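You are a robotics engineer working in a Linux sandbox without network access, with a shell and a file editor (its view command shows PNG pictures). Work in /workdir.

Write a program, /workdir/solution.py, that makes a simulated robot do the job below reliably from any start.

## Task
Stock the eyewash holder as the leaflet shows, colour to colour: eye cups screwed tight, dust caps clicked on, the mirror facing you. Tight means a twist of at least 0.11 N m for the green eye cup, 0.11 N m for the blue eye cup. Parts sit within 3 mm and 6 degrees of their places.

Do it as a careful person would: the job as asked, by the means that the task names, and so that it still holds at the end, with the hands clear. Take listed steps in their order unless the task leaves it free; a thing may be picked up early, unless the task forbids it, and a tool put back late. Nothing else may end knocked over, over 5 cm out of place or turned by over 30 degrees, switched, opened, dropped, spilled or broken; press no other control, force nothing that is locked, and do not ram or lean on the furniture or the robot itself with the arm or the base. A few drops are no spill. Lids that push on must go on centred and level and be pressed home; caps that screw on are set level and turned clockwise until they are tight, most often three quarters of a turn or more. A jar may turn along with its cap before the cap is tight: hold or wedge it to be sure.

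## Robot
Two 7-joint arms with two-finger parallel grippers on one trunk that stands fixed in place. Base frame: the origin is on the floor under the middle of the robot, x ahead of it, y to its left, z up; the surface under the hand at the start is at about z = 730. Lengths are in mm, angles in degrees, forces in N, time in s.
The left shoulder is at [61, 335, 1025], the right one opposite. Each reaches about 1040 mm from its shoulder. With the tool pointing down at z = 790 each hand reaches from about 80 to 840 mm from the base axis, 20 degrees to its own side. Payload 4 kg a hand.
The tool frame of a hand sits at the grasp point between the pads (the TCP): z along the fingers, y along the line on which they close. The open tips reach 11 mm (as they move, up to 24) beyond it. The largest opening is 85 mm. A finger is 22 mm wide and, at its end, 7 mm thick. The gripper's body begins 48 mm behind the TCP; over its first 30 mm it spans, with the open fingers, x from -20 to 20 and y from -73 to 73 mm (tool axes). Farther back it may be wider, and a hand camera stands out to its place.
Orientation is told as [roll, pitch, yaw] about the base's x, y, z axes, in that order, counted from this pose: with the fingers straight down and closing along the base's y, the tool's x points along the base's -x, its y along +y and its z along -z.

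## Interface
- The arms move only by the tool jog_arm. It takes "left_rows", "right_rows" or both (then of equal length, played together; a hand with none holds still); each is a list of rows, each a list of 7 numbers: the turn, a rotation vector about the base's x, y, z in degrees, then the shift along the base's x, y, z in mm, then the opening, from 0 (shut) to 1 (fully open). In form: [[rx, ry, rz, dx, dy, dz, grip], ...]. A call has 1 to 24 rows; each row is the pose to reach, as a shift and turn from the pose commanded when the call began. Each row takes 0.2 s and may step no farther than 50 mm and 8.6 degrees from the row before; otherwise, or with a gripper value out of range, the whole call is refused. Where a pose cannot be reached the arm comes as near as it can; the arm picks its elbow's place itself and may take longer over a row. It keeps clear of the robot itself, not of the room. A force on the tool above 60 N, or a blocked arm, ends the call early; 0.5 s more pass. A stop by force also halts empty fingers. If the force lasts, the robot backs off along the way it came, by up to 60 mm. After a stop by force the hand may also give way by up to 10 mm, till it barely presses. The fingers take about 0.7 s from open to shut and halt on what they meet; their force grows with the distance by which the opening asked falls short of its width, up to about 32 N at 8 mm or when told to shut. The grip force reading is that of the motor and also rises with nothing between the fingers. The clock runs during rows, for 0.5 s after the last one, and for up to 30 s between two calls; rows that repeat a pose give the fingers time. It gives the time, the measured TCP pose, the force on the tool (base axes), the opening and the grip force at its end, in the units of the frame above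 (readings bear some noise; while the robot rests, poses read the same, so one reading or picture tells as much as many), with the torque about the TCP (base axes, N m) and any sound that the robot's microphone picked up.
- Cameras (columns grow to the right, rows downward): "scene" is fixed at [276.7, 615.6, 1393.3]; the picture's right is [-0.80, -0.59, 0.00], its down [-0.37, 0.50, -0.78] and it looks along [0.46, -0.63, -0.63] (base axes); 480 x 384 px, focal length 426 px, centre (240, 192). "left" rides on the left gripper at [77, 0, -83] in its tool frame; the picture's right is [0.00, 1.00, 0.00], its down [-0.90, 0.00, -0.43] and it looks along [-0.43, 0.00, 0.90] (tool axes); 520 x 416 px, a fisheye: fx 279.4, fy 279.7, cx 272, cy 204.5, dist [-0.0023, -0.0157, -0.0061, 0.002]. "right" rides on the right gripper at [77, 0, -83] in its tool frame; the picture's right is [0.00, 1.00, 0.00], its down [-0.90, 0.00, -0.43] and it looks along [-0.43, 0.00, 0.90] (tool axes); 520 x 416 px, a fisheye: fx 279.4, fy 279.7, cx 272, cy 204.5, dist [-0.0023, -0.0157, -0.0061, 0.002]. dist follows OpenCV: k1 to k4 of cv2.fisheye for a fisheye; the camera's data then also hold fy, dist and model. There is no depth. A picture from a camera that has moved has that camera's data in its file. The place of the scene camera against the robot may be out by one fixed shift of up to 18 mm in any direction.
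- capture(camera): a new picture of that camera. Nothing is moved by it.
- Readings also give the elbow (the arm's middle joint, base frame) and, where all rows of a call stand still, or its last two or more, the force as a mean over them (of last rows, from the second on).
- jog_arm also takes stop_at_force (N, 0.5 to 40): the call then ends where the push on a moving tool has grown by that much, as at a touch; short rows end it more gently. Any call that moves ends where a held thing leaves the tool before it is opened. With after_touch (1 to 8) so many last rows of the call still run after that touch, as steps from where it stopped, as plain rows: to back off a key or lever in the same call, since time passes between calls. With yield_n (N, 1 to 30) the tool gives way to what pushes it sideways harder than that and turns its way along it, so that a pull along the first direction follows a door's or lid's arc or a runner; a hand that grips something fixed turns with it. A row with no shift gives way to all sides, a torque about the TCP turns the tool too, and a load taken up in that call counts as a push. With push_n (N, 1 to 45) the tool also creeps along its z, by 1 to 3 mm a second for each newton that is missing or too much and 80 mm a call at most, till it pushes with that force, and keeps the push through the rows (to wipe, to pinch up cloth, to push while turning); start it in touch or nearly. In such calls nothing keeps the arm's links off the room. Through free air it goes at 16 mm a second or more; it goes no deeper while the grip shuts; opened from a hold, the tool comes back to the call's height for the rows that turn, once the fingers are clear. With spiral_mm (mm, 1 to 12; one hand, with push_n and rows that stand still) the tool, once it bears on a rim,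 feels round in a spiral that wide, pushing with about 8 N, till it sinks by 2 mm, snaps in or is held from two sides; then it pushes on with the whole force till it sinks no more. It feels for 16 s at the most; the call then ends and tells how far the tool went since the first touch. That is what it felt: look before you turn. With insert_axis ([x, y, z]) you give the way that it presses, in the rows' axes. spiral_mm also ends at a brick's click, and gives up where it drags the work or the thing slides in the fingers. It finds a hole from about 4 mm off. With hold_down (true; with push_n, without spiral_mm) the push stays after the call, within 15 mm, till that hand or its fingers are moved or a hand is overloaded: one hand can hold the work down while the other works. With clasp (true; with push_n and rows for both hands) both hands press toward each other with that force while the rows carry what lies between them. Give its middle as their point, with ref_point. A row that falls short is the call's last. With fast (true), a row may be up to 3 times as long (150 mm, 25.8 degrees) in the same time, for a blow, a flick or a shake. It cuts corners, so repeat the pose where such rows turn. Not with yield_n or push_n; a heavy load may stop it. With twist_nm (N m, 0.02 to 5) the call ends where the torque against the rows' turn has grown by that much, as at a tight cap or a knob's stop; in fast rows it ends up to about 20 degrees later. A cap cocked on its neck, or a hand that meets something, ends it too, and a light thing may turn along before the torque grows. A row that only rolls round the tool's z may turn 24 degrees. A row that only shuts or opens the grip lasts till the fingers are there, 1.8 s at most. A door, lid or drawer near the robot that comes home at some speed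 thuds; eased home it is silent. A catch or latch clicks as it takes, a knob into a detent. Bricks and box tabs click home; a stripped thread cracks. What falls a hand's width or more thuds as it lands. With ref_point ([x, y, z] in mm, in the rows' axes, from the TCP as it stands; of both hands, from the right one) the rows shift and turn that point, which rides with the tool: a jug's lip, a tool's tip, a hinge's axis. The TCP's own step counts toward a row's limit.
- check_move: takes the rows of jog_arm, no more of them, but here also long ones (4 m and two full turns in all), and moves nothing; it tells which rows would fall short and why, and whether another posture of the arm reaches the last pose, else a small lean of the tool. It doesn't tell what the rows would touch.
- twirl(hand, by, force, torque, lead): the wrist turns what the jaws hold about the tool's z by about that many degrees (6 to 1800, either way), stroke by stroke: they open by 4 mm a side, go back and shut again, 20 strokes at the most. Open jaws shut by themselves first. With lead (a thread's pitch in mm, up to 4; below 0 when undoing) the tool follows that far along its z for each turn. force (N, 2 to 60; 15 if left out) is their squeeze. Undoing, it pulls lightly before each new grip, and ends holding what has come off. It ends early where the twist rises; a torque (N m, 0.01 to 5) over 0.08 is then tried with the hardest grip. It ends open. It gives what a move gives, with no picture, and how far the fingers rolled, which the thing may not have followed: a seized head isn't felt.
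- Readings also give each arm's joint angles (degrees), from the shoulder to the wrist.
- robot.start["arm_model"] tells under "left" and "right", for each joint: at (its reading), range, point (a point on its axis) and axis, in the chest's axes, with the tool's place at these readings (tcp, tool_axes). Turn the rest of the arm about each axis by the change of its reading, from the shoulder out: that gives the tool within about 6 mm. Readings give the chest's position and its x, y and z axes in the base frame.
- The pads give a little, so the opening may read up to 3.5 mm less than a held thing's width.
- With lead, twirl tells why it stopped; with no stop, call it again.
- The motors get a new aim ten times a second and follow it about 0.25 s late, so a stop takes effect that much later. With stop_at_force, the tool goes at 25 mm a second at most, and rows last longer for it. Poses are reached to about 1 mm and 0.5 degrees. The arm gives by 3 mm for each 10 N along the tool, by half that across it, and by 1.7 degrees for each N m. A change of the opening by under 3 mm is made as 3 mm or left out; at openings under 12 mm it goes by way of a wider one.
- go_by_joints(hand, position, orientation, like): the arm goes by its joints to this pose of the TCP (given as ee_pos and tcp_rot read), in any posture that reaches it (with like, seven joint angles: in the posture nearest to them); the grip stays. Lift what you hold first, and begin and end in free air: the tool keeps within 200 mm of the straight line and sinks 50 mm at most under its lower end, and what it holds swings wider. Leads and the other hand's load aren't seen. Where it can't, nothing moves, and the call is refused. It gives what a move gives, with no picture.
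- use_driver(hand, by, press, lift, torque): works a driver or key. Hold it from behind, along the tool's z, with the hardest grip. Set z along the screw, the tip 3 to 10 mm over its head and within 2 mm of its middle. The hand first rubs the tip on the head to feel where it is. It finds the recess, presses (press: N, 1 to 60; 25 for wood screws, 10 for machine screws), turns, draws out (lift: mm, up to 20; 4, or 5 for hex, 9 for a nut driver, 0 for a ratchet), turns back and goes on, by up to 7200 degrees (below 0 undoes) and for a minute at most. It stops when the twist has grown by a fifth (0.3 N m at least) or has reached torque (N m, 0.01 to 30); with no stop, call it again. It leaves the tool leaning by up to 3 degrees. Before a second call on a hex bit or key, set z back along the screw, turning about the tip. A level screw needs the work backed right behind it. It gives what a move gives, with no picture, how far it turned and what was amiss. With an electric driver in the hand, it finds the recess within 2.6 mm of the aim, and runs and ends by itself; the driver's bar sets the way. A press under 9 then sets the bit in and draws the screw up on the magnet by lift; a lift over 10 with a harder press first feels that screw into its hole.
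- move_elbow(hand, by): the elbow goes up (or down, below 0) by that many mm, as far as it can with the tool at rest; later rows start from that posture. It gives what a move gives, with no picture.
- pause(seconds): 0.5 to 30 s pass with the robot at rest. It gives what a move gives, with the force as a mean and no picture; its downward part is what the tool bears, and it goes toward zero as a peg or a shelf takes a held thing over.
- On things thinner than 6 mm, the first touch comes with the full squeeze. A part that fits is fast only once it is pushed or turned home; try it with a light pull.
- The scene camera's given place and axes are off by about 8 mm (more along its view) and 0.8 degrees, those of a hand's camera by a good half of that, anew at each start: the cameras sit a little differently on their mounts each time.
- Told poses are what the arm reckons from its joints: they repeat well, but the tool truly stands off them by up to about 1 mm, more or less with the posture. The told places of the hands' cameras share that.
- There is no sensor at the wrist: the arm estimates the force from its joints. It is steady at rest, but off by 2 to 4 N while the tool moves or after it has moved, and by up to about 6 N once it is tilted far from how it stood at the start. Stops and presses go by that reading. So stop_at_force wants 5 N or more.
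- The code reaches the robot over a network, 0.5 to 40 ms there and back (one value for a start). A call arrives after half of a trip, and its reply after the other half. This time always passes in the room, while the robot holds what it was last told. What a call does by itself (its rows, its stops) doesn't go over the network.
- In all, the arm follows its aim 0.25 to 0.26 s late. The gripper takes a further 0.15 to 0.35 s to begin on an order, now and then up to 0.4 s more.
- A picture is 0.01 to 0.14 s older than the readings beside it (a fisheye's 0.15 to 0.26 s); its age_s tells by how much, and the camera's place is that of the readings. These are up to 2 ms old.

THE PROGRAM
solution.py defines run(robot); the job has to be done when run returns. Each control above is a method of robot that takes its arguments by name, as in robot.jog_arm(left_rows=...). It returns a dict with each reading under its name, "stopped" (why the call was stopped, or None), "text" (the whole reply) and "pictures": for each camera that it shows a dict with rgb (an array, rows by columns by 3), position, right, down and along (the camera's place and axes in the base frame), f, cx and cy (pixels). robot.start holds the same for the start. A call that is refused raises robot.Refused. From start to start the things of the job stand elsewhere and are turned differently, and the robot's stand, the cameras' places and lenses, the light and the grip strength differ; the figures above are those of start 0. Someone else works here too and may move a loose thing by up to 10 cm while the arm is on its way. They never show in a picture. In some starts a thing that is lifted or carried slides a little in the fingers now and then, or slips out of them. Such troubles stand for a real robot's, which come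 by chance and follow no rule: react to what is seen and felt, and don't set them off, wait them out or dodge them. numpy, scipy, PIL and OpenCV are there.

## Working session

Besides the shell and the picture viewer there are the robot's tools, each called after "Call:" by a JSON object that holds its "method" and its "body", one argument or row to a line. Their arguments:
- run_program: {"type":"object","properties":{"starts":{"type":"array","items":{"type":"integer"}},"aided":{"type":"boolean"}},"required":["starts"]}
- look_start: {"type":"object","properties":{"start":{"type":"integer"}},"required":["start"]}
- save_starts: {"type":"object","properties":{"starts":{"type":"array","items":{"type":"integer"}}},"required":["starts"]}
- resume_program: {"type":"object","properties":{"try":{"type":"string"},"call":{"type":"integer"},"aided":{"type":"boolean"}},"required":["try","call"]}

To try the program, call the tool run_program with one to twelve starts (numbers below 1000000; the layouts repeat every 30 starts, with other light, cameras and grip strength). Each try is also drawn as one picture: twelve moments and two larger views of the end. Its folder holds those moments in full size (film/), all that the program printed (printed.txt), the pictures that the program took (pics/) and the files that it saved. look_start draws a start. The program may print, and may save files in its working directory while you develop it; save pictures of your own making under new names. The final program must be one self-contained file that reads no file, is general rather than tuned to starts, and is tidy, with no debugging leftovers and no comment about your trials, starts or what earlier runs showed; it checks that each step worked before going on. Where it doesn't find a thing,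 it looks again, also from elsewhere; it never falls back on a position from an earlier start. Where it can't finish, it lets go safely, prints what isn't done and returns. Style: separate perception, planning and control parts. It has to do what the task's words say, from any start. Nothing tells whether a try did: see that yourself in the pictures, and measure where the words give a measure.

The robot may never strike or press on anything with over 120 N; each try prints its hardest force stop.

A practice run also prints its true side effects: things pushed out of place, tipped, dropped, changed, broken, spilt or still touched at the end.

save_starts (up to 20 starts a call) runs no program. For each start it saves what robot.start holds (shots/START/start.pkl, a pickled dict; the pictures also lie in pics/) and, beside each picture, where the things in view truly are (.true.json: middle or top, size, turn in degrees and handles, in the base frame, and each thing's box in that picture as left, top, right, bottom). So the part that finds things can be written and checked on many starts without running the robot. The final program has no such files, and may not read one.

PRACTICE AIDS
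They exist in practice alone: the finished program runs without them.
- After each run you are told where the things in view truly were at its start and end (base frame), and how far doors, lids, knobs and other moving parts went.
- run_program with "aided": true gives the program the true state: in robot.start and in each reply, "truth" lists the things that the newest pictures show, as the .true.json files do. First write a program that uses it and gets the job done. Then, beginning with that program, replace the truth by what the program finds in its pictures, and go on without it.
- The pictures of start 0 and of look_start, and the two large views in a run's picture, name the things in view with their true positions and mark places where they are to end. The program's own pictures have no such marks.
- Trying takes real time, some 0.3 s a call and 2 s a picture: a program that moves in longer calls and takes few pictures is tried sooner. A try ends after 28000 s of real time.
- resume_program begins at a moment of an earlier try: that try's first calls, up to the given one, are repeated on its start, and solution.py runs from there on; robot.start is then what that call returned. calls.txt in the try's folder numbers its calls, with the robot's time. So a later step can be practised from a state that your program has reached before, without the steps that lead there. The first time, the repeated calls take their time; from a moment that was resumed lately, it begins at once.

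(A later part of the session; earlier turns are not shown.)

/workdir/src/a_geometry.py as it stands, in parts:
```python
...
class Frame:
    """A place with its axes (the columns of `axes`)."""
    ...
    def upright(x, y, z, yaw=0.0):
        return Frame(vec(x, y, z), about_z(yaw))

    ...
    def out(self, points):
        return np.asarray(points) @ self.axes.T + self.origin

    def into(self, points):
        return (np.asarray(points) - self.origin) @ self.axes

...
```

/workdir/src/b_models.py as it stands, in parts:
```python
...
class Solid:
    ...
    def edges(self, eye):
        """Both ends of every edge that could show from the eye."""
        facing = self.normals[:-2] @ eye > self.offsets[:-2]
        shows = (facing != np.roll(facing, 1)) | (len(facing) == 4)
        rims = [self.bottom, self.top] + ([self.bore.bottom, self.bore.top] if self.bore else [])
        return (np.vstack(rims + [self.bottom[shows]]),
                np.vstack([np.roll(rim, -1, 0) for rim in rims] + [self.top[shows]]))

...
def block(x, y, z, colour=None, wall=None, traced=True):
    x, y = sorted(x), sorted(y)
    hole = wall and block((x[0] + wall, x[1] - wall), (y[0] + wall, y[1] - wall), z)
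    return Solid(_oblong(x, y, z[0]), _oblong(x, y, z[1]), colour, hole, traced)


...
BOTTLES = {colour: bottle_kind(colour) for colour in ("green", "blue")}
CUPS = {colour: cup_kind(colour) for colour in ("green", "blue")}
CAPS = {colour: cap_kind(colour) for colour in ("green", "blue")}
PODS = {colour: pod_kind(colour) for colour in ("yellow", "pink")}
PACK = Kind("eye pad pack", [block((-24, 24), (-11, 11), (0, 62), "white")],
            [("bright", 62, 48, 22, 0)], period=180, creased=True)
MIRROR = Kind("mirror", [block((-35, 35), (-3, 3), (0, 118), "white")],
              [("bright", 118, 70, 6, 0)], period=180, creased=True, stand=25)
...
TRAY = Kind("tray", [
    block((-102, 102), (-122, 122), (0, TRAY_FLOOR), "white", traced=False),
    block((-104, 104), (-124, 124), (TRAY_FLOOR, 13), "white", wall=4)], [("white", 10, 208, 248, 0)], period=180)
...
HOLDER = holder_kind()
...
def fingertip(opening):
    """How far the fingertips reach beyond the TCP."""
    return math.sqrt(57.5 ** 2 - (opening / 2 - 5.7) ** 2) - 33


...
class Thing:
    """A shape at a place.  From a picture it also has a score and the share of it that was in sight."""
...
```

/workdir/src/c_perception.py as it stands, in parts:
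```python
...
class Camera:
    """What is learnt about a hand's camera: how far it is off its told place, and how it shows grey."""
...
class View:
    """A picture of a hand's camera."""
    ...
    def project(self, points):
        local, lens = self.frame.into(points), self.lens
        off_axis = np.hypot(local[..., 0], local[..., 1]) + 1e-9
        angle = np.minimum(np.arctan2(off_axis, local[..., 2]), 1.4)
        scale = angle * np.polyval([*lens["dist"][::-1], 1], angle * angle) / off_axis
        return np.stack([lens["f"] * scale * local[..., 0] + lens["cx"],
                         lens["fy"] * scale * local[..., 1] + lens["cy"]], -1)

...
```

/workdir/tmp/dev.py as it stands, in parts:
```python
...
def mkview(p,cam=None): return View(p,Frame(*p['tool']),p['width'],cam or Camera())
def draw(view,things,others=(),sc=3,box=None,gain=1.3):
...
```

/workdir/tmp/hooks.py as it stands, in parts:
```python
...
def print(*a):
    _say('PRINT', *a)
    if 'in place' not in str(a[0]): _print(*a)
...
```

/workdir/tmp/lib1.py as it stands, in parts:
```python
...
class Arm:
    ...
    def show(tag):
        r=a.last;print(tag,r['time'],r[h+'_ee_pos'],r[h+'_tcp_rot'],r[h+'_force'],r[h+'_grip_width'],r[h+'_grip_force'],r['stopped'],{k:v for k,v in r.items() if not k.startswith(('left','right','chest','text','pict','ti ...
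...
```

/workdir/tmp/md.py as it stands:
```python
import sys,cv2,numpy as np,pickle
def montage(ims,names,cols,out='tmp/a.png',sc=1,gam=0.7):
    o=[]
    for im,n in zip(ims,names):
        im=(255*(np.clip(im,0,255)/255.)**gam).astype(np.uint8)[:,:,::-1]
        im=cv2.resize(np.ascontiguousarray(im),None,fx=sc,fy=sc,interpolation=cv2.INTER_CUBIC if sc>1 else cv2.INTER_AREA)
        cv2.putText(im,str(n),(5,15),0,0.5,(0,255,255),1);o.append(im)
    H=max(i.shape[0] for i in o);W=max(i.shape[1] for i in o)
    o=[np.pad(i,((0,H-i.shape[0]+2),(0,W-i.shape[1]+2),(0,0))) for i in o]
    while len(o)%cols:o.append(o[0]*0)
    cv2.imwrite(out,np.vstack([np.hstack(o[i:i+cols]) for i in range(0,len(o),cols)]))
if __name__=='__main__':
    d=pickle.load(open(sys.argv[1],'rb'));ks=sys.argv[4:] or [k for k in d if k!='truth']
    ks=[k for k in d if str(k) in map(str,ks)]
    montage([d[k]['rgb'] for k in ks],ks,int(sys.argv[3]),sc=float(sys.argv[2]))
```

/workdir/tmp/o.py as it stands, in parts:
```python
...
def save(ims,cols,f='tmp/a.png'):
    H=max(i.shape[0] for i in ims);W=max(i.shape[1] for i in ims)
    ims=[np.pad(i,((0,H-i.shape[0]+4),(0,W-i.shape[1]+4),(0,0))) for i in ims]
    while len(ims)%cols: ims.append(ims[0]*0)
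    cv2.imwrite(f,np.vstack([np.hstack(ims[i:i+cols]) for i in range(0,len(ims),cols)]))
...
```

```bash
cd /workdir && cut -c1-230 runs/020_start0/log.txt | head -90
```

```text
[23 t=39 v6]   follow holder True score 0.52 sight 1.00 [629.5 -19.8 730. ] d [-8.7 -5.3] yaw 105.8
[26 t=42 v7]   follow holder True score 0.39 sight 1.00 [630.9 -16.3 730. ] d [1.4 3.5] yaw 105.7
[29 t=47 v8]   follow holder True score 0.36 sight 1.00 [632.  -21.9 730. ] d [ 1.1 -5.6] yaw 105.7
[32 t=50 v9]   follow holder True score 0.53 sight 1.00 [635.6 -22.9 730. ] d [ 3.6 -1. ] yaw 105.7
[35 t=53 v10]   follow holder True score 0.32 sight 1.00 [637.7 -19.3 730. ] d [2.1 3.6] yaw 105.6
[35 t=53 v10] calibrate 5 [-1.1 -2.8  6.9  0.4 -0.   0.6] [634.5 -18.3 730. ] misfit 0.20
[39 t=62 v11]   follow holder True score 0.39 sight 1.00 [639.6 -15.3 730. ] d [5.1 3. ] yaw 105.6
[42 t=65 v12]   follow holder True score 0.37 sight 1.00 [635.5 -13.1 730. ] d [-4.1  2.2] yaw 105.6
[45 t=70 v13]   follow holder True score 0.28 sight 1.00 [638.2 -18.3 730. ] d [ 2.7 -5.2] yaw 105.8
[48 t=73 v14]   follow holder True score 0.41 sight 1.00 [636.3 -21.9 730. ] d [-2.  -3.7] yaw 105.6
[51 t=76 v15]   follow holder False score 0.25 sight 1.00 [636.3 -21.9 730. ] d [0. 0.] yaw 105.6
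[51 t=76 v15] calibrate 4 [ 3.5  3.7 -7.  -0.2 -0.3 -1.2] [634.6 -17.9 730. ] misfit 0.17
[69 t=98 v21] survey [('holder', [642.0, -17.0], 107, 1.0), ('green bottle', [837.0, 160.0], -90, 0.48), ('blue bottle', [838.0, -148.0], -90, 0.46), ('mirror', [729.0, 349.0], -88, 0.56), ('yellow pod', [583.0, -333.0], -103, 0.6
[72 t=112 v22]   follow holder True score 0.58 sight 0.96 [634.9 -15.7 730. ] d [-7.5  0.8] yaw 106.8
[75 t=115 v23]   follow holder True score 0.55 sight 0.99 [634.8 -15.8 730. ] d [-0.1 -0.1] yaw 106.8
[77 t=118 v23]   feel left False target [577.  -33.2 835.5] at [576.5 -33.  834.6] F [0.7, 0.7, 1.8]
[78 t=119 v23]   grip left 0 -> 7.9
[82 t=132 v23]   feel left False target [640.5  -9.3 832.5] at [641.2  -9.4 835.8] F [1.1, 1.9, -3.3]
[83 t=134 v23]   grip left 34 -> 33.7
[87 t=139 v24]   follow holder True score 0.80 sight 1.00 [581.  -8. 730.] d [2.8 1.8] yaw -88.9
[87 t=139 v24] choose green bottle [837.5 160.3 730. ] Transfer(hand='left', pitch=30, take=75, put=90, cost=4.130291938717798)
[90 t=144 v25]   follow green bottle True score 0.59 sight 1.00 [833.9 162.3 730. ] d [-3.6  2. ] yaw -90.0
[92 t=149 v25]   feel left False target [833.  162.6 814.5] at [832.5 163.1 815. ] F [-0.7, 0.4, 0.5]
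[94 t=150 v26]   bring miss [-0.  -0.1] cmd-meas [ 0.5 -0.5 -0.3]
[95 t=152 v26]   grip left 0 -> 49.5
[99 t=157 v27]   inhand score 0.32 sight 0.91 foot [-0.4  0.   1.9] pads [-0.6  0.   1.7] swing 0.2
[99 t=157 v27]   follow holder False score 0.44 sight 0.32 [581.  -8. 730.] d [0. 0.] yaw -88.9
[102 t=161 v28]   inhand score 0.37 sight 0.91 foot [4.2 0.  7.2] pads [-0.9  0.   4.6] swing 3.8
[102 t=161 v28]   follow holder True score 0.60 sight 0.38 [582.3 -10.  730. ] d [ 1.3 -2.1] yaw -88.8
[107 t=166 v28]   bring miss [ 0.1 -0.5] cmd-meas [ 0.2 -0.6 -0.5]
[108 t=167 v28] CALL jog_arm stopped in row 5 (left hand): the force on the tool changed by as much as was asked; the commanded pose now lies on the row's line, as far along as the tool got
[108 t=167 v28]   feel left True target [594.8 102.4 823.1] at [594.8 102.8 861.6] F [-2.6, 0.6, -1.1]
[112 t=172 v29]   inhand score 0.42 sight 0.91 foot [-0.3 -0.   1.4] pads [-0.3 -0.   1.4] swing 0.0
[112 t=172 v29]   follow holder True score 0.53 sight 0.42 [582.2  -9.9 730. ] d [-0.   0.1] yaw -88.9
[117 t=176 v29]   bring miss [0.5 0.1] cmd-meas [0.8 0.6 0.3]
[118 t=178 v29] CALL jog_arm stopped in row 5 (left hand): the force on the tool changed by as much as was asked; the commanded pose now lies on the row's line, as far along as the tool got
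[118 t=178 v29]   feel left True target [594.7 103.1 824.5] at [594.1 103.5 861.4] F [-0.7, 0.1, -0.1]
[122 t=184 v30]   inhand score 0.42 sight 0.90 foot [ 0.  -0.   1.8] pads [-0.3 -0.   1.6] swing 0.2
[122 t=184 v30]   follow holder True score 0.57 sight 0.41 [582.1  -9.9 730. ] d [-0.1  0.1] yaw -88.8
[127 t=188 v30]   bring miss [ 0.4 -0. ] cmd-meas [ 0.   0.3 -0.5]
[128 t=190 v30] CALL jog_arm stopped in row 5 (left hand): the force on the tool changed by as much as was asked; the commanded pose now lies on the row's line, as far along as the tool got
[128 t=190 v30]   feel left True target [593.  103.  826.1] at [593.8 103.  861.8] F [-0.9, -0.2, -1.6]
[132 t=195 v31]   inhand score 0.41 sight 0.90 foot [0.3 0.  0.8] pads [ 0.2 -0.   0.8] swing 0.1
[132 t=195 v31]   follow holder True score 0.54 sight 0.43 [582.5  -9.9 730. ] d [ 0.4 -0. ] yaw -88.9
[137 t=201 v31]   bring miss [-0.3  0.6] cmd-meas [0.5 0.8 0.3]
[138 t=203 v31] CALL jog_arm stopped in row 5 (left hand): the force on the tool changed by as much as was asked; the commanded pose now lies on the row's line, as far along as the tool got
[138 t=203 v31]   feel left True target [594.5 102.1 826.7] at [595.  101.4 862. ] F [-0.9, 0.7, -0.6]
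[139 t=204 v31] PRINT green bottle: it does not go in.
[141 t=210 v31] CALL jog_arm None thud, thud
[183 t=269 v45] survey [('holder', [582.0, -9.0], -91, 1.0), ('green bottle', [838.0, -145.0], -90, 0.31), ('mirror', [725.0, 347.0], -88, 0.63), ('yellow pod', [631.0, -343.0], -103, 0.69), ('yellow pod', [620.0, -390.0], -103, 0
[183 t=269 v45] choose green bottle [ 838.4 -145.4  730. ] Transfer(hand='right', pitch=30, take=105, put=105, cost=4.052888193584881)
[186 t=286 v46]   follow green bottle True score 0.60 sight 1.00 [ 838.4 -145.4  730. ] d [ 0. -0.] yaw -90.0
[188 t=291 v46]   feel right False target [ 837.5 -145.7  814.5] at [ 836.7 -145.6  814.4] F [0.0, -0.9, 3.5]
[191 t=293 v47]   bring miss [-0.1  0.3] cmd-meas [0.8 0.2 0.2]
[192 t=295 v47]   grip right 0 -> 49.5
[196 t=300 v48]   inhand score 0.39 sight 0.96 foot [-0.5 -0.   1.7] pads [-0.8  0.   1.5] swing 0.3
[196 t=300 v48]   follow holder False score 0.35 sight 0.06 [581.5  -8.9 730. ] d [0. 0.] yaw -90.6
[199 t=304 v49]   inhand score 0.39 sight 0.94 foot [ 0.2  0.  -0. ] pads [0.3 0.  0. ] swing -0.0
[199 t=304 v49]   follow holder False score 0.39 sight 0.03 [581.5  -8.9 730. ] d [0. 0.] yaw -90.6
[199 t=304 v49] PRINT green bottle: its place is not to be seen.
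[210 t=320 v52] CALL jog_arm None thud, thud
[243 t=368 v63] survey [('holder', [582.0, -9.0], -91, 1.0), ('mirror', [725.0, 347.0], -88, 0.63), ('yellow pod', [572.0, -380.0], -103, 0.68), ('yellow pod', [619.0, -390.0], -103, 0.67), ('yellow pod', [581.0, -333.0], -103, 0.
[243 t=368 v63] PRINT green bottle: none is to be seen.
[287 t=445 v77] survey [('holder', [581.0, -9.0], -91, 1.0), ('mirror', [728.0, 344.0], -86, 0.66), ('yellow pod', [620.0, -392.0], -103, 0.68), ('yellow pod', [582.0, -330.0], -103, 0.66), ('yellow pod', [630.0, -341.0], -103, 0.
[287 t=445 v77] PRINT blue bottle: none is to be seen.
[331 t=520 v91] survey [('holder', [581.0, -9.0], -91, 1.0), ('mirror', [725.0, 347.0], -88, 0.64), ('yellow pod', [620.0, -392.0], -103, 0.67), ('yellow pod', [631.0, -343.0], -103, 0.65), ('yellow pod', [571.0, -380.0], -103, 0.
[331 t=520 v91] PRINT blue bottle: none is to be seen.
[375 t=598 v105] survey [('holder', [581.0, -9.0], -91, 1.0), ('mirror', [725.0, 347.0], -88, 0.62), ('yellow pod', [571.0, -381.0], -103, 0.67), ('yellow pod', [630.0, -341.0], -103, 0.66), ('yellow pod', [619.0, -391.0], -103, 0
[375 t=598 v105] PRINT blue bottle: none is to be seen.
[419 t=672 v119] survey [('holder', [581.0, -9.0], -91, 1.0), ('mirror', [725.0, 347.0], -88, 0.64), ('yellow pod', [619.0, -390.0], -103, 0.68), ('yellow pod', [631.0, -343.0], -103, 0.67), ('yellow pod', [571.0, -380.0], -103, 0
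[419 t=672 v119] choose mirror [725.1 346.5 734. ] Transfer(hand='left', pitch=0, take=0, put=0, cost=14.508693821003419)
[423 t=690 v120]   follow pink pod True score 0.58 sight 1.00 [618.4 361.9 734. ] d [-0.5  0.7] yaw -87.4
[423 t=690 v120]   follow pink pod True score 0.72 sight 1.00 [620.5 312.3 734. ] d [ 3.7 -5.7] yaw -87.4
[423 t=690 v120]   follow eye pad pack True score 0.82 sight 1.00 [676.8 342.5 734. ] d [ 0.5 -4.3] yaw -87.4
[423 t=690 v120]   follow mirror True score 0.46 sight 1.00 [731.1 350.  734. ] d [6.  3.4] yaw -88.3
[425 t=692 v120]   feel left False target [731.1 350.  864.4] at [730.  350.1 863. ] F [-1.7, 1.3, -0.6]
[429 t=695 v121]   bring miss [-0.1  0.2] cmd-meas [ 1.2 -0.4  0.9]
[430 t=696 v121]   grip left 0 -> 5.9
[434 t=703 v122]   inhand score 0.17 sight 0.56 foot [-18.3  -0.  -13. ] pads [11.  -0.  -9.7] swing -13.1
[434 t=703 v122]   follow holder True score 0.86 sight 1.00 [582.1  -9.5 730. ] d [ 0.8 -0.5] yaw -89.0
[437 t=706 v123]   inhand score 0.16 sight 0.62 foot [ 0.8 -0.  -9.6] pads [ 9.8 -0.  -9.3] swing -4.0
[437 t=706 v123]   follow holder True score 0.83 sight 1.00 [581.7  -9.7 730. ] d [-0.4 -0.2] yaw -88.9
[442 t=711 v123]   bring miss [ 0.6 -0. ] cmd-meas [ 0.9 -0.3  0.4]
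[443 t=714 v123] CALL jog_arm stopped in row 15 (left hand): the force on the tool changed by as much as was asked; the commanded pose now lies on the row's line, as far along as the tool got
[443 t=714 v123]   feel left True target [627.5  -9.6 861.5] at [625.6  -9.8 867.4] F [-1.3, -0.6, 1.5]
[444 t=716 v123]   grip left 18 -> 18.0
[447 t=718 v124]   follow holder True score 0.73 sight 1.00 [581.3  -9.4 730. ] d [-0.5  0.3] yaw -89.0
[447 t=718 v124] PRINT The mirror is in place.
[447 t=718 v124] choose yellow pod [ 581.5 -330.3  734. ] Transfer(hand='right', pitch=25, take=75, put=75, cost=4.796665983000011)
[451 t=725 v125]   follow yellow pod True score 0.75 sight 1.00 [ 619.4 -391.8  734. ] d [ 0.2 -1.4] yaw -103.0
```

```bash
cd /workdir && cat tmp/dev.py; ls runs/020_start0 runs/020_start0/pics | head -20; cut -c1-230 runs/020_start3/log.txt | sed -n 150,200p; cut -c1-200 runs/020_start0/log.txt | sed -n 90,135p
```

```text
import sys,glob,pickle,time,re
sys.path.insert(0,'/workdir/tmp')
from md import montage
exec(compile(''.join(open(f).read() for f in sorted(glob.glob('/workdir/src/[a-z]_*.py'))),'sol','exec'))
np.set_printoptions(suppress=True,precision=2,linewidth=200)
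FILES=sorted(glob.glob('/workdir/runs/01[89]*/data.pkl'))
def kind_of(n):
    c=n.split()[0]
    return HOLDER if 'holder' in n else BOTTLES[c] if 'bottle' in n else CUPS[c] if 'cup' in n else CAPS[c] if 'cap' in n else PODS[c] if 'pod' in n else PACK if 'pack' in n else MIRROR
def true_things(T):
    return [Thing(kind_of(t['name']),Frame.upright(*t['centre'][:2],t['foot_top_z'][0],t['yaw'])) for t in T]
def mkview(p,cam=None): return View(p,Frame(*p['tool']),p['width'],cam or Camera())
def draw(view,things,others=(),sc=3,box=None,gain=1.3):
    P=[view.project(t.frame.out(outline(view,t,[o for o in others if o is not t])[0])) for t in things];P=np.vstack(P)
    if box is None:
        c=view.project(things[0].middle) if len(P)==0 else (P.min(0)+P.max(0))/2;box=(c[0]-150/sc*1.0,c[1]-150/sc,300/sc,300/sc)
    x,y,w,h=box;M=np.array([[sc,0,-x*sc],[0,sc,-y*sc]],float)
    im=cv2.warpAffine(np.asarray(view.lens['rgb']),M,(int(w*sc),int(h*sc)),flags=cv2.INTER_CUBIC).astype(np.float32)*gain
    for u,v in (P-[x,y])*sc:
        if 0<=u<im.shape[1]-1 and 0<=v<im.shape[0]-1: im[int(round(v)),int(round(u))]=(255,0,0)
    return im
def grid_init(view,t,span=12,step=2):
    pts,al=outline(view,t);best=None
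    if len(pts)<10: return t
    ch=view.rgb[...,0];P,N,own=t.kind.skin(4.)
    k=np.array([t.kind.solids[i].colour in('yellow','pink') for i in own])&(N[:,2]>.9);P=t.frame.out(P[k])
    g=np.arange(-span,span+.1,step);D=np.array([[a,b,0] for a in g for b in g])
    s=sample(ch,view.project(P[None]+D[:,None])).mean(1)
    return Thing(t.kind,t.frame.shifted(D[s.argmax()]))
runs/020_start0:
calls.txt
film
film.png
log.txt
pics
printed.txt
solution.py
views.pkl

runs/020_start0/pics:
000_left.json
000_left.png
000_right.json
000_right.png
000_scene.json
000_scene.png
007_left.json
007_left.png
011_left.json
[306 t=576 v60] CALL jog_arm stopped in row 3 (right hand): the force on the tool changed by as much as was asked; the commanded pose now lies on the row's line, as far along as the tool got
[306 t=576 v60]   feel right True target [ 597.7 -136.   923.7] at [ 597.6 -135.6  930.9] F [1.0, 0.7, 1.4]
[312 t=581 v60] CALL jog_arm None snap
[313 t=582 v60]   press done [ 597.4 -135.9  933.9]
[316 t=584 v61]   follow holder True score 0.23 sight 1.00 [582.8 -24.1 730. ] d [-0.1 -0.2] yaw -91.1
[316 t=584 v61] PRINT The blue dust cap is in place.
[316 t=584 v61] choose mirror [612.8 300.5 734. ] Transfer(hand='left', pitch=0, take=0, put=0, cost=np.float64(14.629774934970776))
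[320 t=592 v62]   follow pink pod True score 0.67 sight 1.00 [505.4 261.  734. ] d [ 3.9 -4.7] yaw -87.6
[320 t=592 v62]   follow pink pod True score 0.38 sight 1.00 [503.4 310.7 734. ] d [ 3.9 -4.9] yaw -87.6
[320 t=592 v62]   follow eye pad pack True score 0.82 sight 1.00 [561.6 291.2 734. ] d [ 3.7 -3.5] yaw -87.6
[320 t=592 v62]   follow mirror True score 0.52 sight 1.00 [615.6 298.7 734. ] d [ 2.8 -1.8] yaw -88.3
[322 t=595 v62]   feel left False target [615.6 298.7 864.4] at [615.  298.4 863.6] F [-0.4, -1.3, -0.3]
[328 t=600 v63]   bring miss [-0.6 -0.1] cmd-meas [-0.1 -0.1  0.4]
[329 t=601 v63]   grip left 0 -> 6.0
[333 t=608 v64]   inhand score 0.15 sight 0.64 foot [-1.9  0.   1.3] pads [-1.7  0.   1.3] swing -0.1
[333 t=608 v64]   follow holder True score 0.09 sight 1.00 [582.3 -26.  730. ] d [-0.5 -1.9] yaw -88.6
[336 t=612 v65]   inhand score 0.33 sight 0.64 foot [ 3.   0.  -0.6] pads [-0.5  0.  -0.5] swing 1.6
[336 t=612 v65]   follow holder True score 0.04 sight 1.00 [581.9 -26.2 730. ] d [-0.5 -0.1] yaw -88.6
[339 t=615 v65]   bring miss [ 0.2 -0. ] cmd-meas [3.2 0.7 0.5]
[340 t=616 v65] CALL jog_arm stopped in row 4 (left hand): the force on the tool changed by as much as was asked; the commanded pose now lies on the row's line, as far along as the tool got
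[340 t=616 v65]   feel left True target [647.4 -25.  861.5] at [645.1 -25.6 927.7] F [-2.2, -1.6, 1.3]
[344 t=620 v66]   inhand score 0.21 sight 0.67 foot [ 8.1 -0.  -4.2] pads [ 3.  -0.  -3.9] swing 2.3
[344 t=620 v66]   follow holder True score 0.02 sight 1.00 [582.3 -26.5 730. ] d [ 0.5 -0.3] yaw -88.7
[349 t=625 v66]   bring miss [-0.3 -0.5] cmd-meas [ 4.8 -2.7  0.7]
[350 t=628 v66] CALL jog_arm stopped in row 12 (left hand): the held thing left the tool; the commanded pose is now the measured one
[350 t=628 v66]   feel left True target [670.1 -25.6 861.5] at [668.  -23.4 879.4] F [0.8, -0.5, -0.4]
[351 t=630 v66] PRINT mirror: the left arm fell short by 23 mm and 0 degrees.
[395 t=690 v80] survey [('holder', [581.0, -23.0], -92, 1.0), ('green bottle', [649.0, 364.0], -92, 1.0), ('blue bottle', [630.0, -411.0], -92, 1.0), ('green eye cup', [649.0, 364.0], -92, 1.0), ('blue eye cup', [627.0, -399.0], -
[395 t=690 v80] PRINT mirror: none is to be seen.
[439 t=754 v94] survey [('holder', [581.0, -23.0], -92, 1.0), ('green bottle', [834.0, 1330.0], -92, 1.0), ('blue bottle', [739.0, -1376.0], -92, 1.0), ('green eye cup', [833.0, 1328.0], -92, 1.0), ('blue eye cup', [730.0, -1333.0
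[439 t=754 v94] PRINT mirror: none is to be seen.
[470 t=800 v104] survey [('holder', [581.0, -23.0], -93, 1.0), ('green bottle', [4032.0, 16515.0], -93, 1.0), ('blue bottle', [2197.0, -16462.0], -93, 1.0), ('green eye cup', [4020.0, 16486.0], -93, 1.0), ('blue eye cup', [2098.0,
[470 t=800 v104] PRINT yellow pod 1: no hand can bring it to its place.
[514 t=863 v118] survey [('holder', [581.0, -23.0], -96, 1.0), ('green bottle', [619539.0, 2474808.0], -96, 1.0), ('blue bottle', [153580.0, -2429032.0], -96, 1.0), ('green eye cup', [617632.0, 2470534.0], -96, 1.0), ('blue eye cu
[514 t=863 v118] PRINT yellow pod 1: no hand can bring it to its place.
[558 t=928 v132] survey [('holder', [581.0, -23.0], -100, 1.0), ('green bottle', [18858454056.0, 55638541798.0], -100, 1.0), ('blue bottle', [-856502388.0, -53284939831.0], -100, 1.0), ('green eye cup', [18806430787.0, 55540996361
[558 t=928 v132] PRINT yellow pod 1: no hand can bring it to its place.
[589 t=976 v142] survey [('holder', [583.0, -26.0], -107, 1.0), ('green bottle', [1.339961554224391e+19, 2.9355218728307393e+19], -107, 1.0), ('blue bottle', [-3.5774702054510843e+18, -2.631525308288036e+19], -107, 1.0), ('green e
[589 t=976 v142] PRINT yellow pod 2: no hand can bring it to its place.
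[620 t=1019 v152] survey [('holder', [-32768.0, 0.0], -122, 1.0), ('green bottle', [6.418536750593955e+36, 8.571630561386806e+36], -122, 1.0), ('blue bottle', [-3.284040647974597e+36, -6.966613637312469e+36], -122, 1.0), ('green e
[620 t=1019 v152] PRINT yellow pod 2: no hand can bring it to its place.
[664 t=1078 v166] survey [('holder', [6.044629098073146e+23, 0.0], -139, 1.0), ('green bottle', [1.0324664530276107e+72, 8.661714818056734e+71], -139, 1.0), ('blue bottle', [-6.558074196232341e+71, -6.220046278353496e+71], -139, 1
[664 t=1078 v166] PRINT yellow pod 2: no hand can bring it to its place.
[695 t=1120 v176] survey [('holder', [9.263367138985296e+77, 0.0], -141, 1.0), ('green bottle', [1.7675805696039027e+142, 1.4172267933711106e+142], -141, 1.0), ('blue bottle', [-1.174168164811505e+142, -9.498424226732525e+141], -1
[695 t=1120 v176] PRINT yellow pod 3: no hand can bring it to its place.
[739 t=1180 v190] survey [('holder', [0.0, 1.959553324262937e+202], -144, 1.0), ('green bottle', [5.21307557777938e+282, 3.770577718682521e+282], -144, 1.0), ('blue bottle', [-3.474913443297966e+282, -2.5134928029724954e+282], -14
[739 t=1180 v190] PRINT yellow pod 3: no hand can bring it to its place.
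[783 t=1241 v204] survey [('holder', [nan, nan], -135, 1.0), ('green bottle', [nan, nan], -135, 1.0), ('blue bottle', [nan, -inf], -135, 1.0), ('green eye cup', [nan, nan], -135, 1.0), ('blue eye cup', [nan, -inf], -135, 1.0), ('g
[783 t=1241 v204] PRINT yellow pod 3: no hand can bring it to its place.
[814 t=1286 v214] Traceback (most recent call last):
  File "solution.py", line 1474, in persist
[451 t=725 v125]   follow yellow pod True score 0.75 sight 1.00 [ 619.4 -391.8  734. ] d [ 0.2 -1.4] yaw -103.0
[451 t=725 v125]   follow yellow pod True score 0.52 sight 1.00 [ 629.8 -344.1  734. ] d [-1.3 -0.8] yaw -103.0
[451 t=725 v125]   follow yellow pod True score 0.75 sight 1.00 [ 570.9 -380.5  734. ] d [-0.4 -0.1] yaw -103.0
[451 t=725 v125]   follow eye pad pack True score 0.74 sight 1.00 [ 681.  -383.4  734. ] d [ 1.8 -3. ] yaw -102.9
[451 t=725 v125]   follow blue eye cup True score 0.49 sight 1.00 [ 677.4 -282.4  734. ] d [-6.5  4. ] yaw -103.0
[451 t=725 v125]   follow blue dust cap True score 0.69 sight 0.82 [ 604.8 -269.3  734. ] d [-0.5 -0. ] yaw -103.0
[451 t=725 v125]   follow yellow pod True score 0.77 sight 1.00 [ 582. -332.  734.] d [ 0.5 -1.8] yaw -103.0
[453 t=730 v125]   feel right False target [ 577.4 -329.6  805.8] at [ 577.3 -329.6  805.9] F [1.2, -0.4, 1.7]
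[455 t=731 v126]   bring miss [ 0.1 -0.3] cmd-meas [ 0.2  0.1 -0. ]
[456 t=732 v126]   grip right 0 -> 18.0
[460 t=738 v127]   inhand score 0.49 sight 0.77 foot [-0.3 -0.   0. ] pads [0.  0.  0.2] swing -0.3
[460 t=738 v127]   follow holder True score 0.62 sight 0.80 [580.4  -9.3 730. ] d [-0.8  0.1] yaw -90.5
[463 t=741 v128]   inhand score 0.46 sight 0.77 foot [-1.9  0.   3.4] pads [-2.9  0.   3. ] swing 0.8
[463 t=741 v128]   follow holder True score 0.55 sight 0.73 [580.2  -9.4 730. ] d [-0.3 -0.1] yaw -90.5
[468 t=746 v128]   bring miss [ 0.1 -0.3] cmd-meas [ 0.6  0.1 -0.2]
[469 t=747 v128] CALL jog_arm stopped in row 5 (right hand): the force on the tool changed by as much as was asked; the commanded pose now lies on the row's line, as far along as the tool got
[469 t=747 v128]   feel right True target [571.5  46.3 807.9] at [570.9  46.3 828.6] F [1.5, -1.4, 2.5]
[473 t=751 v129]   inhand score 0.42 sight 0.79 foot [-0.4 -0.   0. ] pads [-0.3 -0.   0. ] swing -0.0
[473 t=751 v129]   follow holder True score 0.59 sight 0.74 [580.   -9.6 730. ] d [-0.2 -0.2] yaw -90.4
[478 t=756 v129]   bring miss [-0.5 -0.3] cmd-meas [-0.4 -0.4 -0. ]
[479 t=757 v129] CALL jog_arm stopped in row 5 (right hand): the force on the tool changed by as much as was asked; the commanded pose now lies on the row's line, as far along as the tool got
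[479 t=757 v129]   feel right True target [572.   45.7 808.1] at [572.2  45.5 828.7] F [1.0, -0.5, 0.8]
[483 t=761 v130]   inhand score 0.38 sight 0.79 foot [ 0.2 -0.  -0.5] pads [ 0.6 -0.  -0.4] swing -0.4
[483 t=761 v130]   follow holder True score 0.51 sight 0.74 [579.9  -9.9 730. ] d [-0.1 -0.2] yaw -90.5
[488 t=766 v130]   bring miss [ 0.2 -0.6] cmd-meas [-0.5 -1.1 -1. ]
[489 t=768 v130]   feel right False target [570.8  46.8 807.5] at [570.6  46.5 809.7] F [1.2, -2.4, 6.1]
[490 t=769 v130]   grip right 26 -> 26.4
[493 t=773 v131]   follow holder True score 0.24 sight 0.82 [580.2  -9.4 730. ] d [0.3 0.5] yaw -90.7
[493 t=773 v131] PRINT The yellow pod 1 is in place.
[493 t=773 v131] choose yellow pod [ 629.8 -344.1  734. ] Transfer(hand='right', pitch=25, take=45, put=45, cost=4.718441766126669)
[496 t=778 v132]   follow yellow pod True score 0.76 sight 1.00 [ 619.9 -391.4  734. ] d [0.5 0.5] yaw -103.0
[496 t=778 v132]   follow yellow pod True score 0.73 sight 1.00 [ 571.2 -380.1  734. ] d [0.3 0.4] yaw -103.0
[496 t=778 v132]   follow eye pad pack True score 0.83 sight 1.00 [ 681.4 -383.   734. ] d [0.4 0.4] yaw -103.0
[496 t=778 v132]   follow blue eye cup True score 0.29 sight 0.94 [ 677.9 -282.2  734. ] d [0.5 0.2] yaw -103.0
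[496 t=778 v132]   follow yellow pod True score 0.80 sight 1.00 [ 631.  -342.9  734. ] d [1.2 1.3] yaw -103.0
[498 t=782 v132]   feel right False target [ 628.2 -338.4  805.8] at [ 628.2 -337.9  805.6] F [1.0, 0.1, 3.0]
[504 t=786 v133]   bring miss [ 0.5 -0.3] cmd-meas [ 0.6 -0.2 -0.4]
[505 t=788 v133]   grip right 0 -> 18.0
[509 t=792 v134]   inhand score 0.43 sight 0.78 foot [-0.8  0.   1. ] pads [-0.6  0.   1.1] swing -0.2
[509 t=792 v134]   follow holder False score 0.19 sight 0.28 [580.2  -9.4 730. ] d [0. 0.] yaw -90.7
[512 t=795 v135]   inhand score 0.35 sight 0.79 foot [ 0.2 -0.   2.1] pads [-1.8  0.   1.3] swing 1.7
[512 t=795 v135]   follow holder False score 0.17 sight 0.27 [580.2  -9.4 730. ] d [0. 0.] yaw -90.7
[512 t=795 v135] PRINT yellow pod 2: its place is not to be seen.
[523 t=810 v138] CALL jog_arm None thud
[556 t=859 v149] survey [('holder', [581.0, -9.0], -91, 1.0), ('mirror', [631.0, -9.0], -91, 1.0), ('yellow pod', [576.0, 50.0], -91, 1.0), ('yellow pod', [571.0, -381.0], -103, 0.67), ('yellow pod', 
[556 t=859 v149] choose yellow pod [ 571.  -381.1  734. ] Transfer(hand='right', pitch=25, take=45, put=45, cost=4.879599236324166)
```

```bash
cd /workdir && cat >> tmp/dev.py <<'EOF'
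KINDS={k.name:k for k in [HOLDER,TRAY,MIRROR,PACK,*BOTTLES.values(),*CUPS.values(),*CAPS.values(),*PODS.values()]}
from PIL import Image
def run_views(run):
    d=glob.glob(f'/workdir/runs/{run}*')[0]
    V=pickle.load(open(d+'/views.pkl','rb'))
    pics=sorted([p for p in glob.glob(d+'/pics/*.png') if not p.split('/')[-1].startswith('000_')],key=lambda p:int(p.split('/')[-1].split('_')[0]))
    for v,p in zip(V,pics): v['file']=p
    return V
def thing_of(t): return Thing(KINDS[t[0]],Frame(t[1],t[2]))
def load_view(v,mount=None):
    p=dict(v,rgb=np.array(Image.open(v['file']).convert('RGB')))
    view=View(p,Frame(*v['tool']),v['width'],Camera(v['mount'] if mount is None else mount,v['grey']))
    return view,[thing_of(t) for t in v['things']],v['load'] and thing_of(v['load'])
EOF
cat > tmp/show.py <<'EOF'
import sys; sys.path.insert(0,'/workdir/tmp')
from dev import *
# show.py RUN scale box|- idx...   (box: x,y,w,h)
V=run_views(sys.argv[1]); sc=float(sys.argv[2]); box=(0,0,520,416) if sys.argv[3]=='-' else tuple(map(float,sys.argv[3].split(',')))
ims=[]
for a in sys.argv[4:]:
    view,things,load=load_view(V[int(a.rstrip('r'))])
    T=[t for t in things if t.kind is not TRAY]+([load] if load else [])
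    im=draw(view,T,T,sc=sc,box=box) if not a.endswith('r') else draw(view,[Thing(PACK,Frame.upright(0,0,-5000))],sc=sc,box=box)
    cv2.putText(im,a,(5,20),0,0.6,(255,255,0),2); ims.append(im)
cols=max(1,int(1600//ims[0].shape[1])); ims+=[ims[0]*0]*(-len(ims)%cols if len(ims)>cols else 0)
Image.fromarray(np.clip(np.vstack([np.hstack(ims[i:i+cols]) for i in range(0,len(ims),cols)]),0,255).astype(np.uint8)).save('/workdir/tmp/a.png')
EOF
export OMP_NUM_THREADS=1; python tmp/show.py 020_start0 1.5 - 26 27 28 49
```

```text
(no output)
```

View /workdir/tmp/a.png

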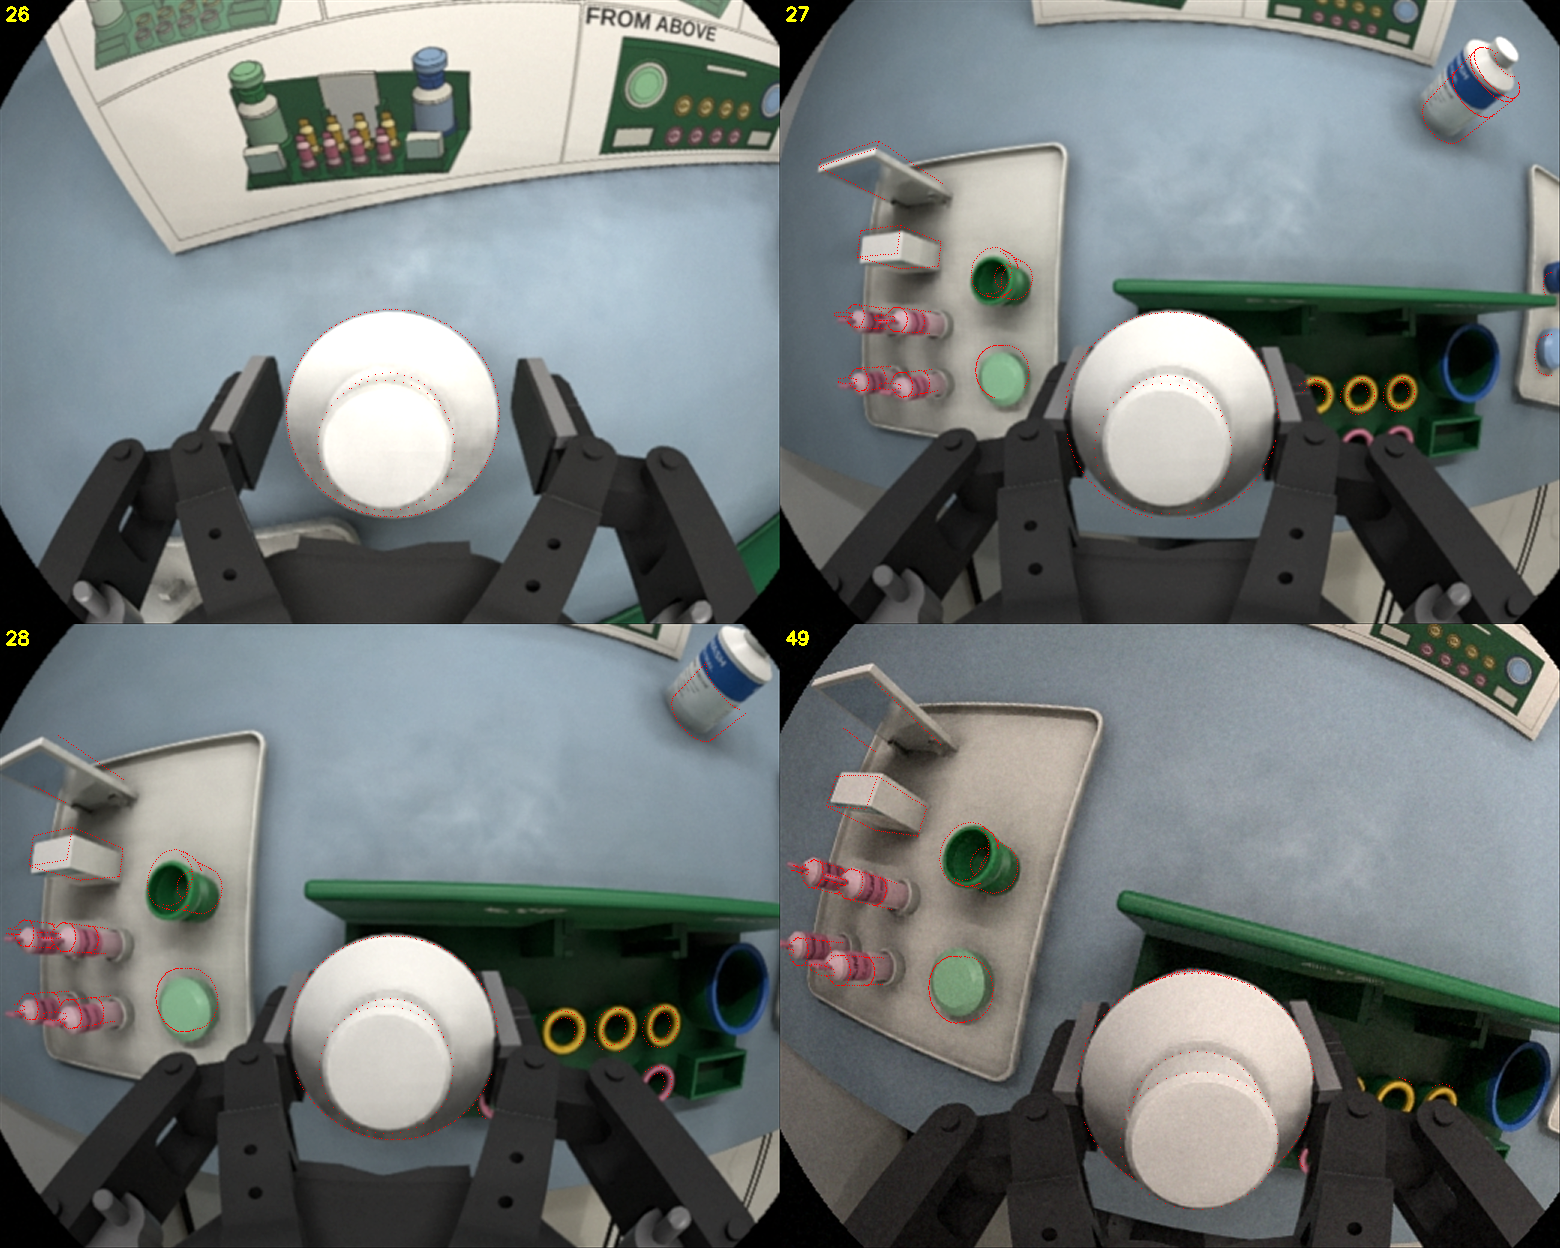

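```bash
cd /workdir; python - <<'EOF'
import pickle,json
d=pickle.load(open('runs/019_start16/data.pkl','rb')) if False else None
import glob
f=sorted(glob.glob('runs/01[89]*/data.pkl'));print(f)
d=pickle.load(open(f[0],'rb'));print(type(d),len(d));p=d[0];print(p.keys() if hasattr(p,'keys') else type(p))
print(json.dumps(p['truth'][:3],default=str)[:1500])
EOF
cat tmp/t_cal.py; python -c "
import pickle,numpy as np
np.set_printoptions(suppress=True,precision=2)
m=pickle.load(open('/workdir/tmp/mounts.pkl','rb'))
for k,v in m.items(): print(k,v)
"; grep -rh -o '"[a-z_ ]*":' shots/*/pics/*.true.json | sort | uniq -c; grep -h -i "tilt" runs/01*/printed.txt | head -3 | cut -c1-400
```

```text
['runs/018_start0/data.pkl', 'runs/018_start28/data.pkl', 'runs/018_start7/data.pkl', 'runs/019_start1/data.pkl', 'runs/019_start10/data.pkl', 'runs/019_start11/data.pkl', 'runs/019_start12/data.pkl', 'runs/019_start16/data.pkl', 'runs/019_start2/data.pkl', 'runs/019_start20/data.pkl', 'runs/019_start21/data.pkl', 'runs/019_start25/data.pkl', 'runs/019_start3/data.pkl', 'runs/019_start4/data.pkl', 'runs/019_start6/data.pkl']
<class 'dict'> 28
from dev import *
out={}
for f in FILES:
    d=pickle.load(open(f,'rb'));T=true_things(d['truth']);H=[t for t in T if t.kind is HOLDER][-1]
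    for h in 'lr':
        ks=[k for k in d if re.match(h+'_(c\\d|h0)',k)]
        if '28' in f and h=='l': continue
        t0=time.time();vs=[mkview(d[k]) for k in ks]
        m,fr,res=calibrate(vs,[grid_init(v,H) for v in vs]);out[f,h]=m
        per=[fit(v,Thing(HOLDER,fr),on_table(HOLDER)) for v in vs]
        print(f[-20:-9],h,len(ks),m,(fr.origin-H.frame.origin)[:2],round(wrap(fr.yaw-H.frame.yaw),1),'res %.2f'%res,np.array([np.linalg.norm(p.frame.origin-fr.origin) for p in per]),np.array([p.score for p in per]),'%.1fs'%(time.time()-t0))
pickle.dump(out,open('tmp/mounts.pkl','wb'))
('/workdir/runs/018_start0/data.pkl', 'l') [ 3.56  3.18 -6.91 -0.27 -0.35 -0.15]
('/workdir/runs/018_start0/data.pkl', 'r') [-2.49 -3.31  7.25  0.3   0.34 -0.4 ]
('/workdir/runs/018_start28/data.pkl', 'r') [ 5.51 -3.65 -9.5   0.12 -0.27 -0.35]
('/workdir/runs/018_start7/data.pkl', 'l') [-3.09 -6.17 -6.93 -0.56  0.33  0.29]
('/workdir/runs/018_start7/data.pkl', 'r') [-3.06 -2.21  6.47 -0.53  0.4   0.03]
('/workdir/runs/019_start1/data.pkl', 'l') [ 0.79 -3.72  4.   -0.48  0.44 -1.23]
('/workdir/runs/019_start1/data.pkl', 'r') [-0.05  2.97 -8.4  -0.21 -0.22  0.7 ]
('/workdir/runs/019_start10/data.pkl', 'l') [-3.35 -0.35  4.65  0.54 -0.47  1.08]
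('/workdir/runs/019_start10/data.pkl', 'r') [-4.01  2.6  -6.75  0.4   0.45 -0.43]
('/workdir/runs/019_start11/data.pkl', 'l') [-5.22  0.21 -1.5   0.19  0.58 -0.08]
('/workdir/runs/019_start11/data.pkl', 'r') [-0.79 -0.34 -2.6  -0.44 -0.25  0.  ]
('/workdir/runs/019_start12/data.pkl', 'l') [-1.61  2.33  4.54 -0.24  0.28 -0.58]
('/workdir/runs/019_start12/data.pkl', 'r') [-1.25 -0.55  2.93 -0.37 -0.42 -0.04]
('/workdir/runs/019_start16/data.pkl', 'l') [-0.95 -2.15  1.78 -0.5  -0.41 -0.35]
('/workdir/runs/019_start16/data.pkl', 'r') [-5.57 -1.8  -9.38 -0.45  0.65  0.55]
('/workdir/runs/019_start2/data.pkl', 'l') [ 3.18 -2.12  2.26 -0.46  0.33 -0.31]
('/workdir/runs/019_start2/data.pkl', 'r') [ 0.31 -0.95  2.21 -0.51 -0.41 -0.81]
('/workdir/runs/019_start20/data.pkl', 'l') [-0.77 -1.99  6.69 -0.08 -0.25 -0.02]
('/workdir/runs/019_start20/data.pkl', 'r') [ 0.29 -2.59  0.23 -0.04 -0.36  0.61]
('/workdir/runs/019_start21/data.pkl', 'l') [-3.31  1.94 -1.85 -0.28  0.26 -0.26]
('/workdir/runs/019_start21/data.pkl', 'r') [ 1.    0.38  6.46 -0.14  0.33 -0.39]
('/workdir/runs/019_start25/data.pkl', 'l') [-4.56  0.82 11.64  0.26  0.08 -0.21]
('/workdir/runs/019_start25/data.pkl', 'r') [-0.6   1.83 -0.62  0.07  0.12  0.05]
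('/workdir/runs/019_start3/data.pkl', 'l') [ 3.87 -2.66 -8.13 -0.46  0.25 -0.01]
('/workdir/runs/019_start3/data.pkl', 'r') [ 1.99 -5.47 -4.11 -0.56  0.05 -0.1 ]
('/workdir/runs/019_start4/data.pkl', 'l') [-0.78  2.74 -4.74 -0.59 -0.77 -0.04]
('/workdir/runs/019_start4/data.pkl', 'r') [ 0.45  0.35  0.27  0.05  0.31 -0.05]
('/workdir/runs/019_start6/data.pkl', 'l') [ 1.31  1.35  4.06 -0.4  -0.24  0.58]
('/workdir/runs/019_start6/data.pkl', 'r') [-2.76  3.5  -1.37  0.28 -0.16 -0.1 ]
   1761 "box":
   1824 "centre":
   1824 "foot_top_z":
   1824 "name":
   1824 "size":
    114 "things":
   1824 "tilt":
    114 "time_s":
   1824 "yaw":
NEW {'name': 'eyewash holder', 'centre': [681.0, -121.0, 786.0], 'size': [300.0, 132.0, 112.0], 'yaw': 140.0, 'tilt': 0, 'foot_top_z': [730.0, 842.0]}Traceback (most recent call last):
  File "<stdin>", line 5, in <module>
KeyError: 0
```

```bash
cd /workdir && cat > tmp/t_fin.py <<'EOF'
from dev import *
M=pickle.load(open('tmp/mounts.pkl','rb'))
ims=[]
for f,h in list(M)[5:30:6]:
    d=pickle.load(open(f,'rb'));p=d[h+'_s0'] if h+'_s0' in d else d[[k for k in d if k.startswith(h+'_')][0]]
    v=mkview(p,Camera(M[f,h]));print(f,h,p['width'],[k for k in d if k.startswith(h+'_')])
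    sc=5;box=(120,215,310,125)
    x,y,w,hh=box;im=cv2.warpAffine(np.asarray(p['rgb']),np.array([[sc,0,-x*sc],[0,sc,-y*sc]],float),(w*sc,hh*sc),flags=cv2.INTER_CUBIC).astype(np.float32)
    im=255*(im/255)**0.7
    tip=fingertip(85)
    for s in (-1,1):
        b=block((-11,11),(s*42.5,s*50),(tip-39,tip));A,B=b.edges(v.tool.into(v.eye))
        for a,c in zip(A,B):
            for u,w_ in (v.project(v.tool.out(np.linspace(a,c,20)))-[x,y])*sc: im[int(w_),int(u)]=(255,0,0)
    ims.append(im)
Image.fromarray(np.clip(np.vstack(ims[:3]),0,255).astype(np.uint8)).save('tmp/a.png')
EOF
export OMP_NUM_THREADS=1 PYTHONPATH=tmp; python tmp/t_fin.py
```

```text
Traceback (most recent call last):
  File "/workdir/tmp/t_fin.py", line 1, in <module>
    from dev import *
  File "/workdir/tmp/dev.py", line 3, in <module>
    from md import montage
  File "/workdir/tmp/md.py", line 1, in <module>
    import sys,cv2,numpy as np,pickle
ModuleNotFoundError: No module named 'cv2'
```

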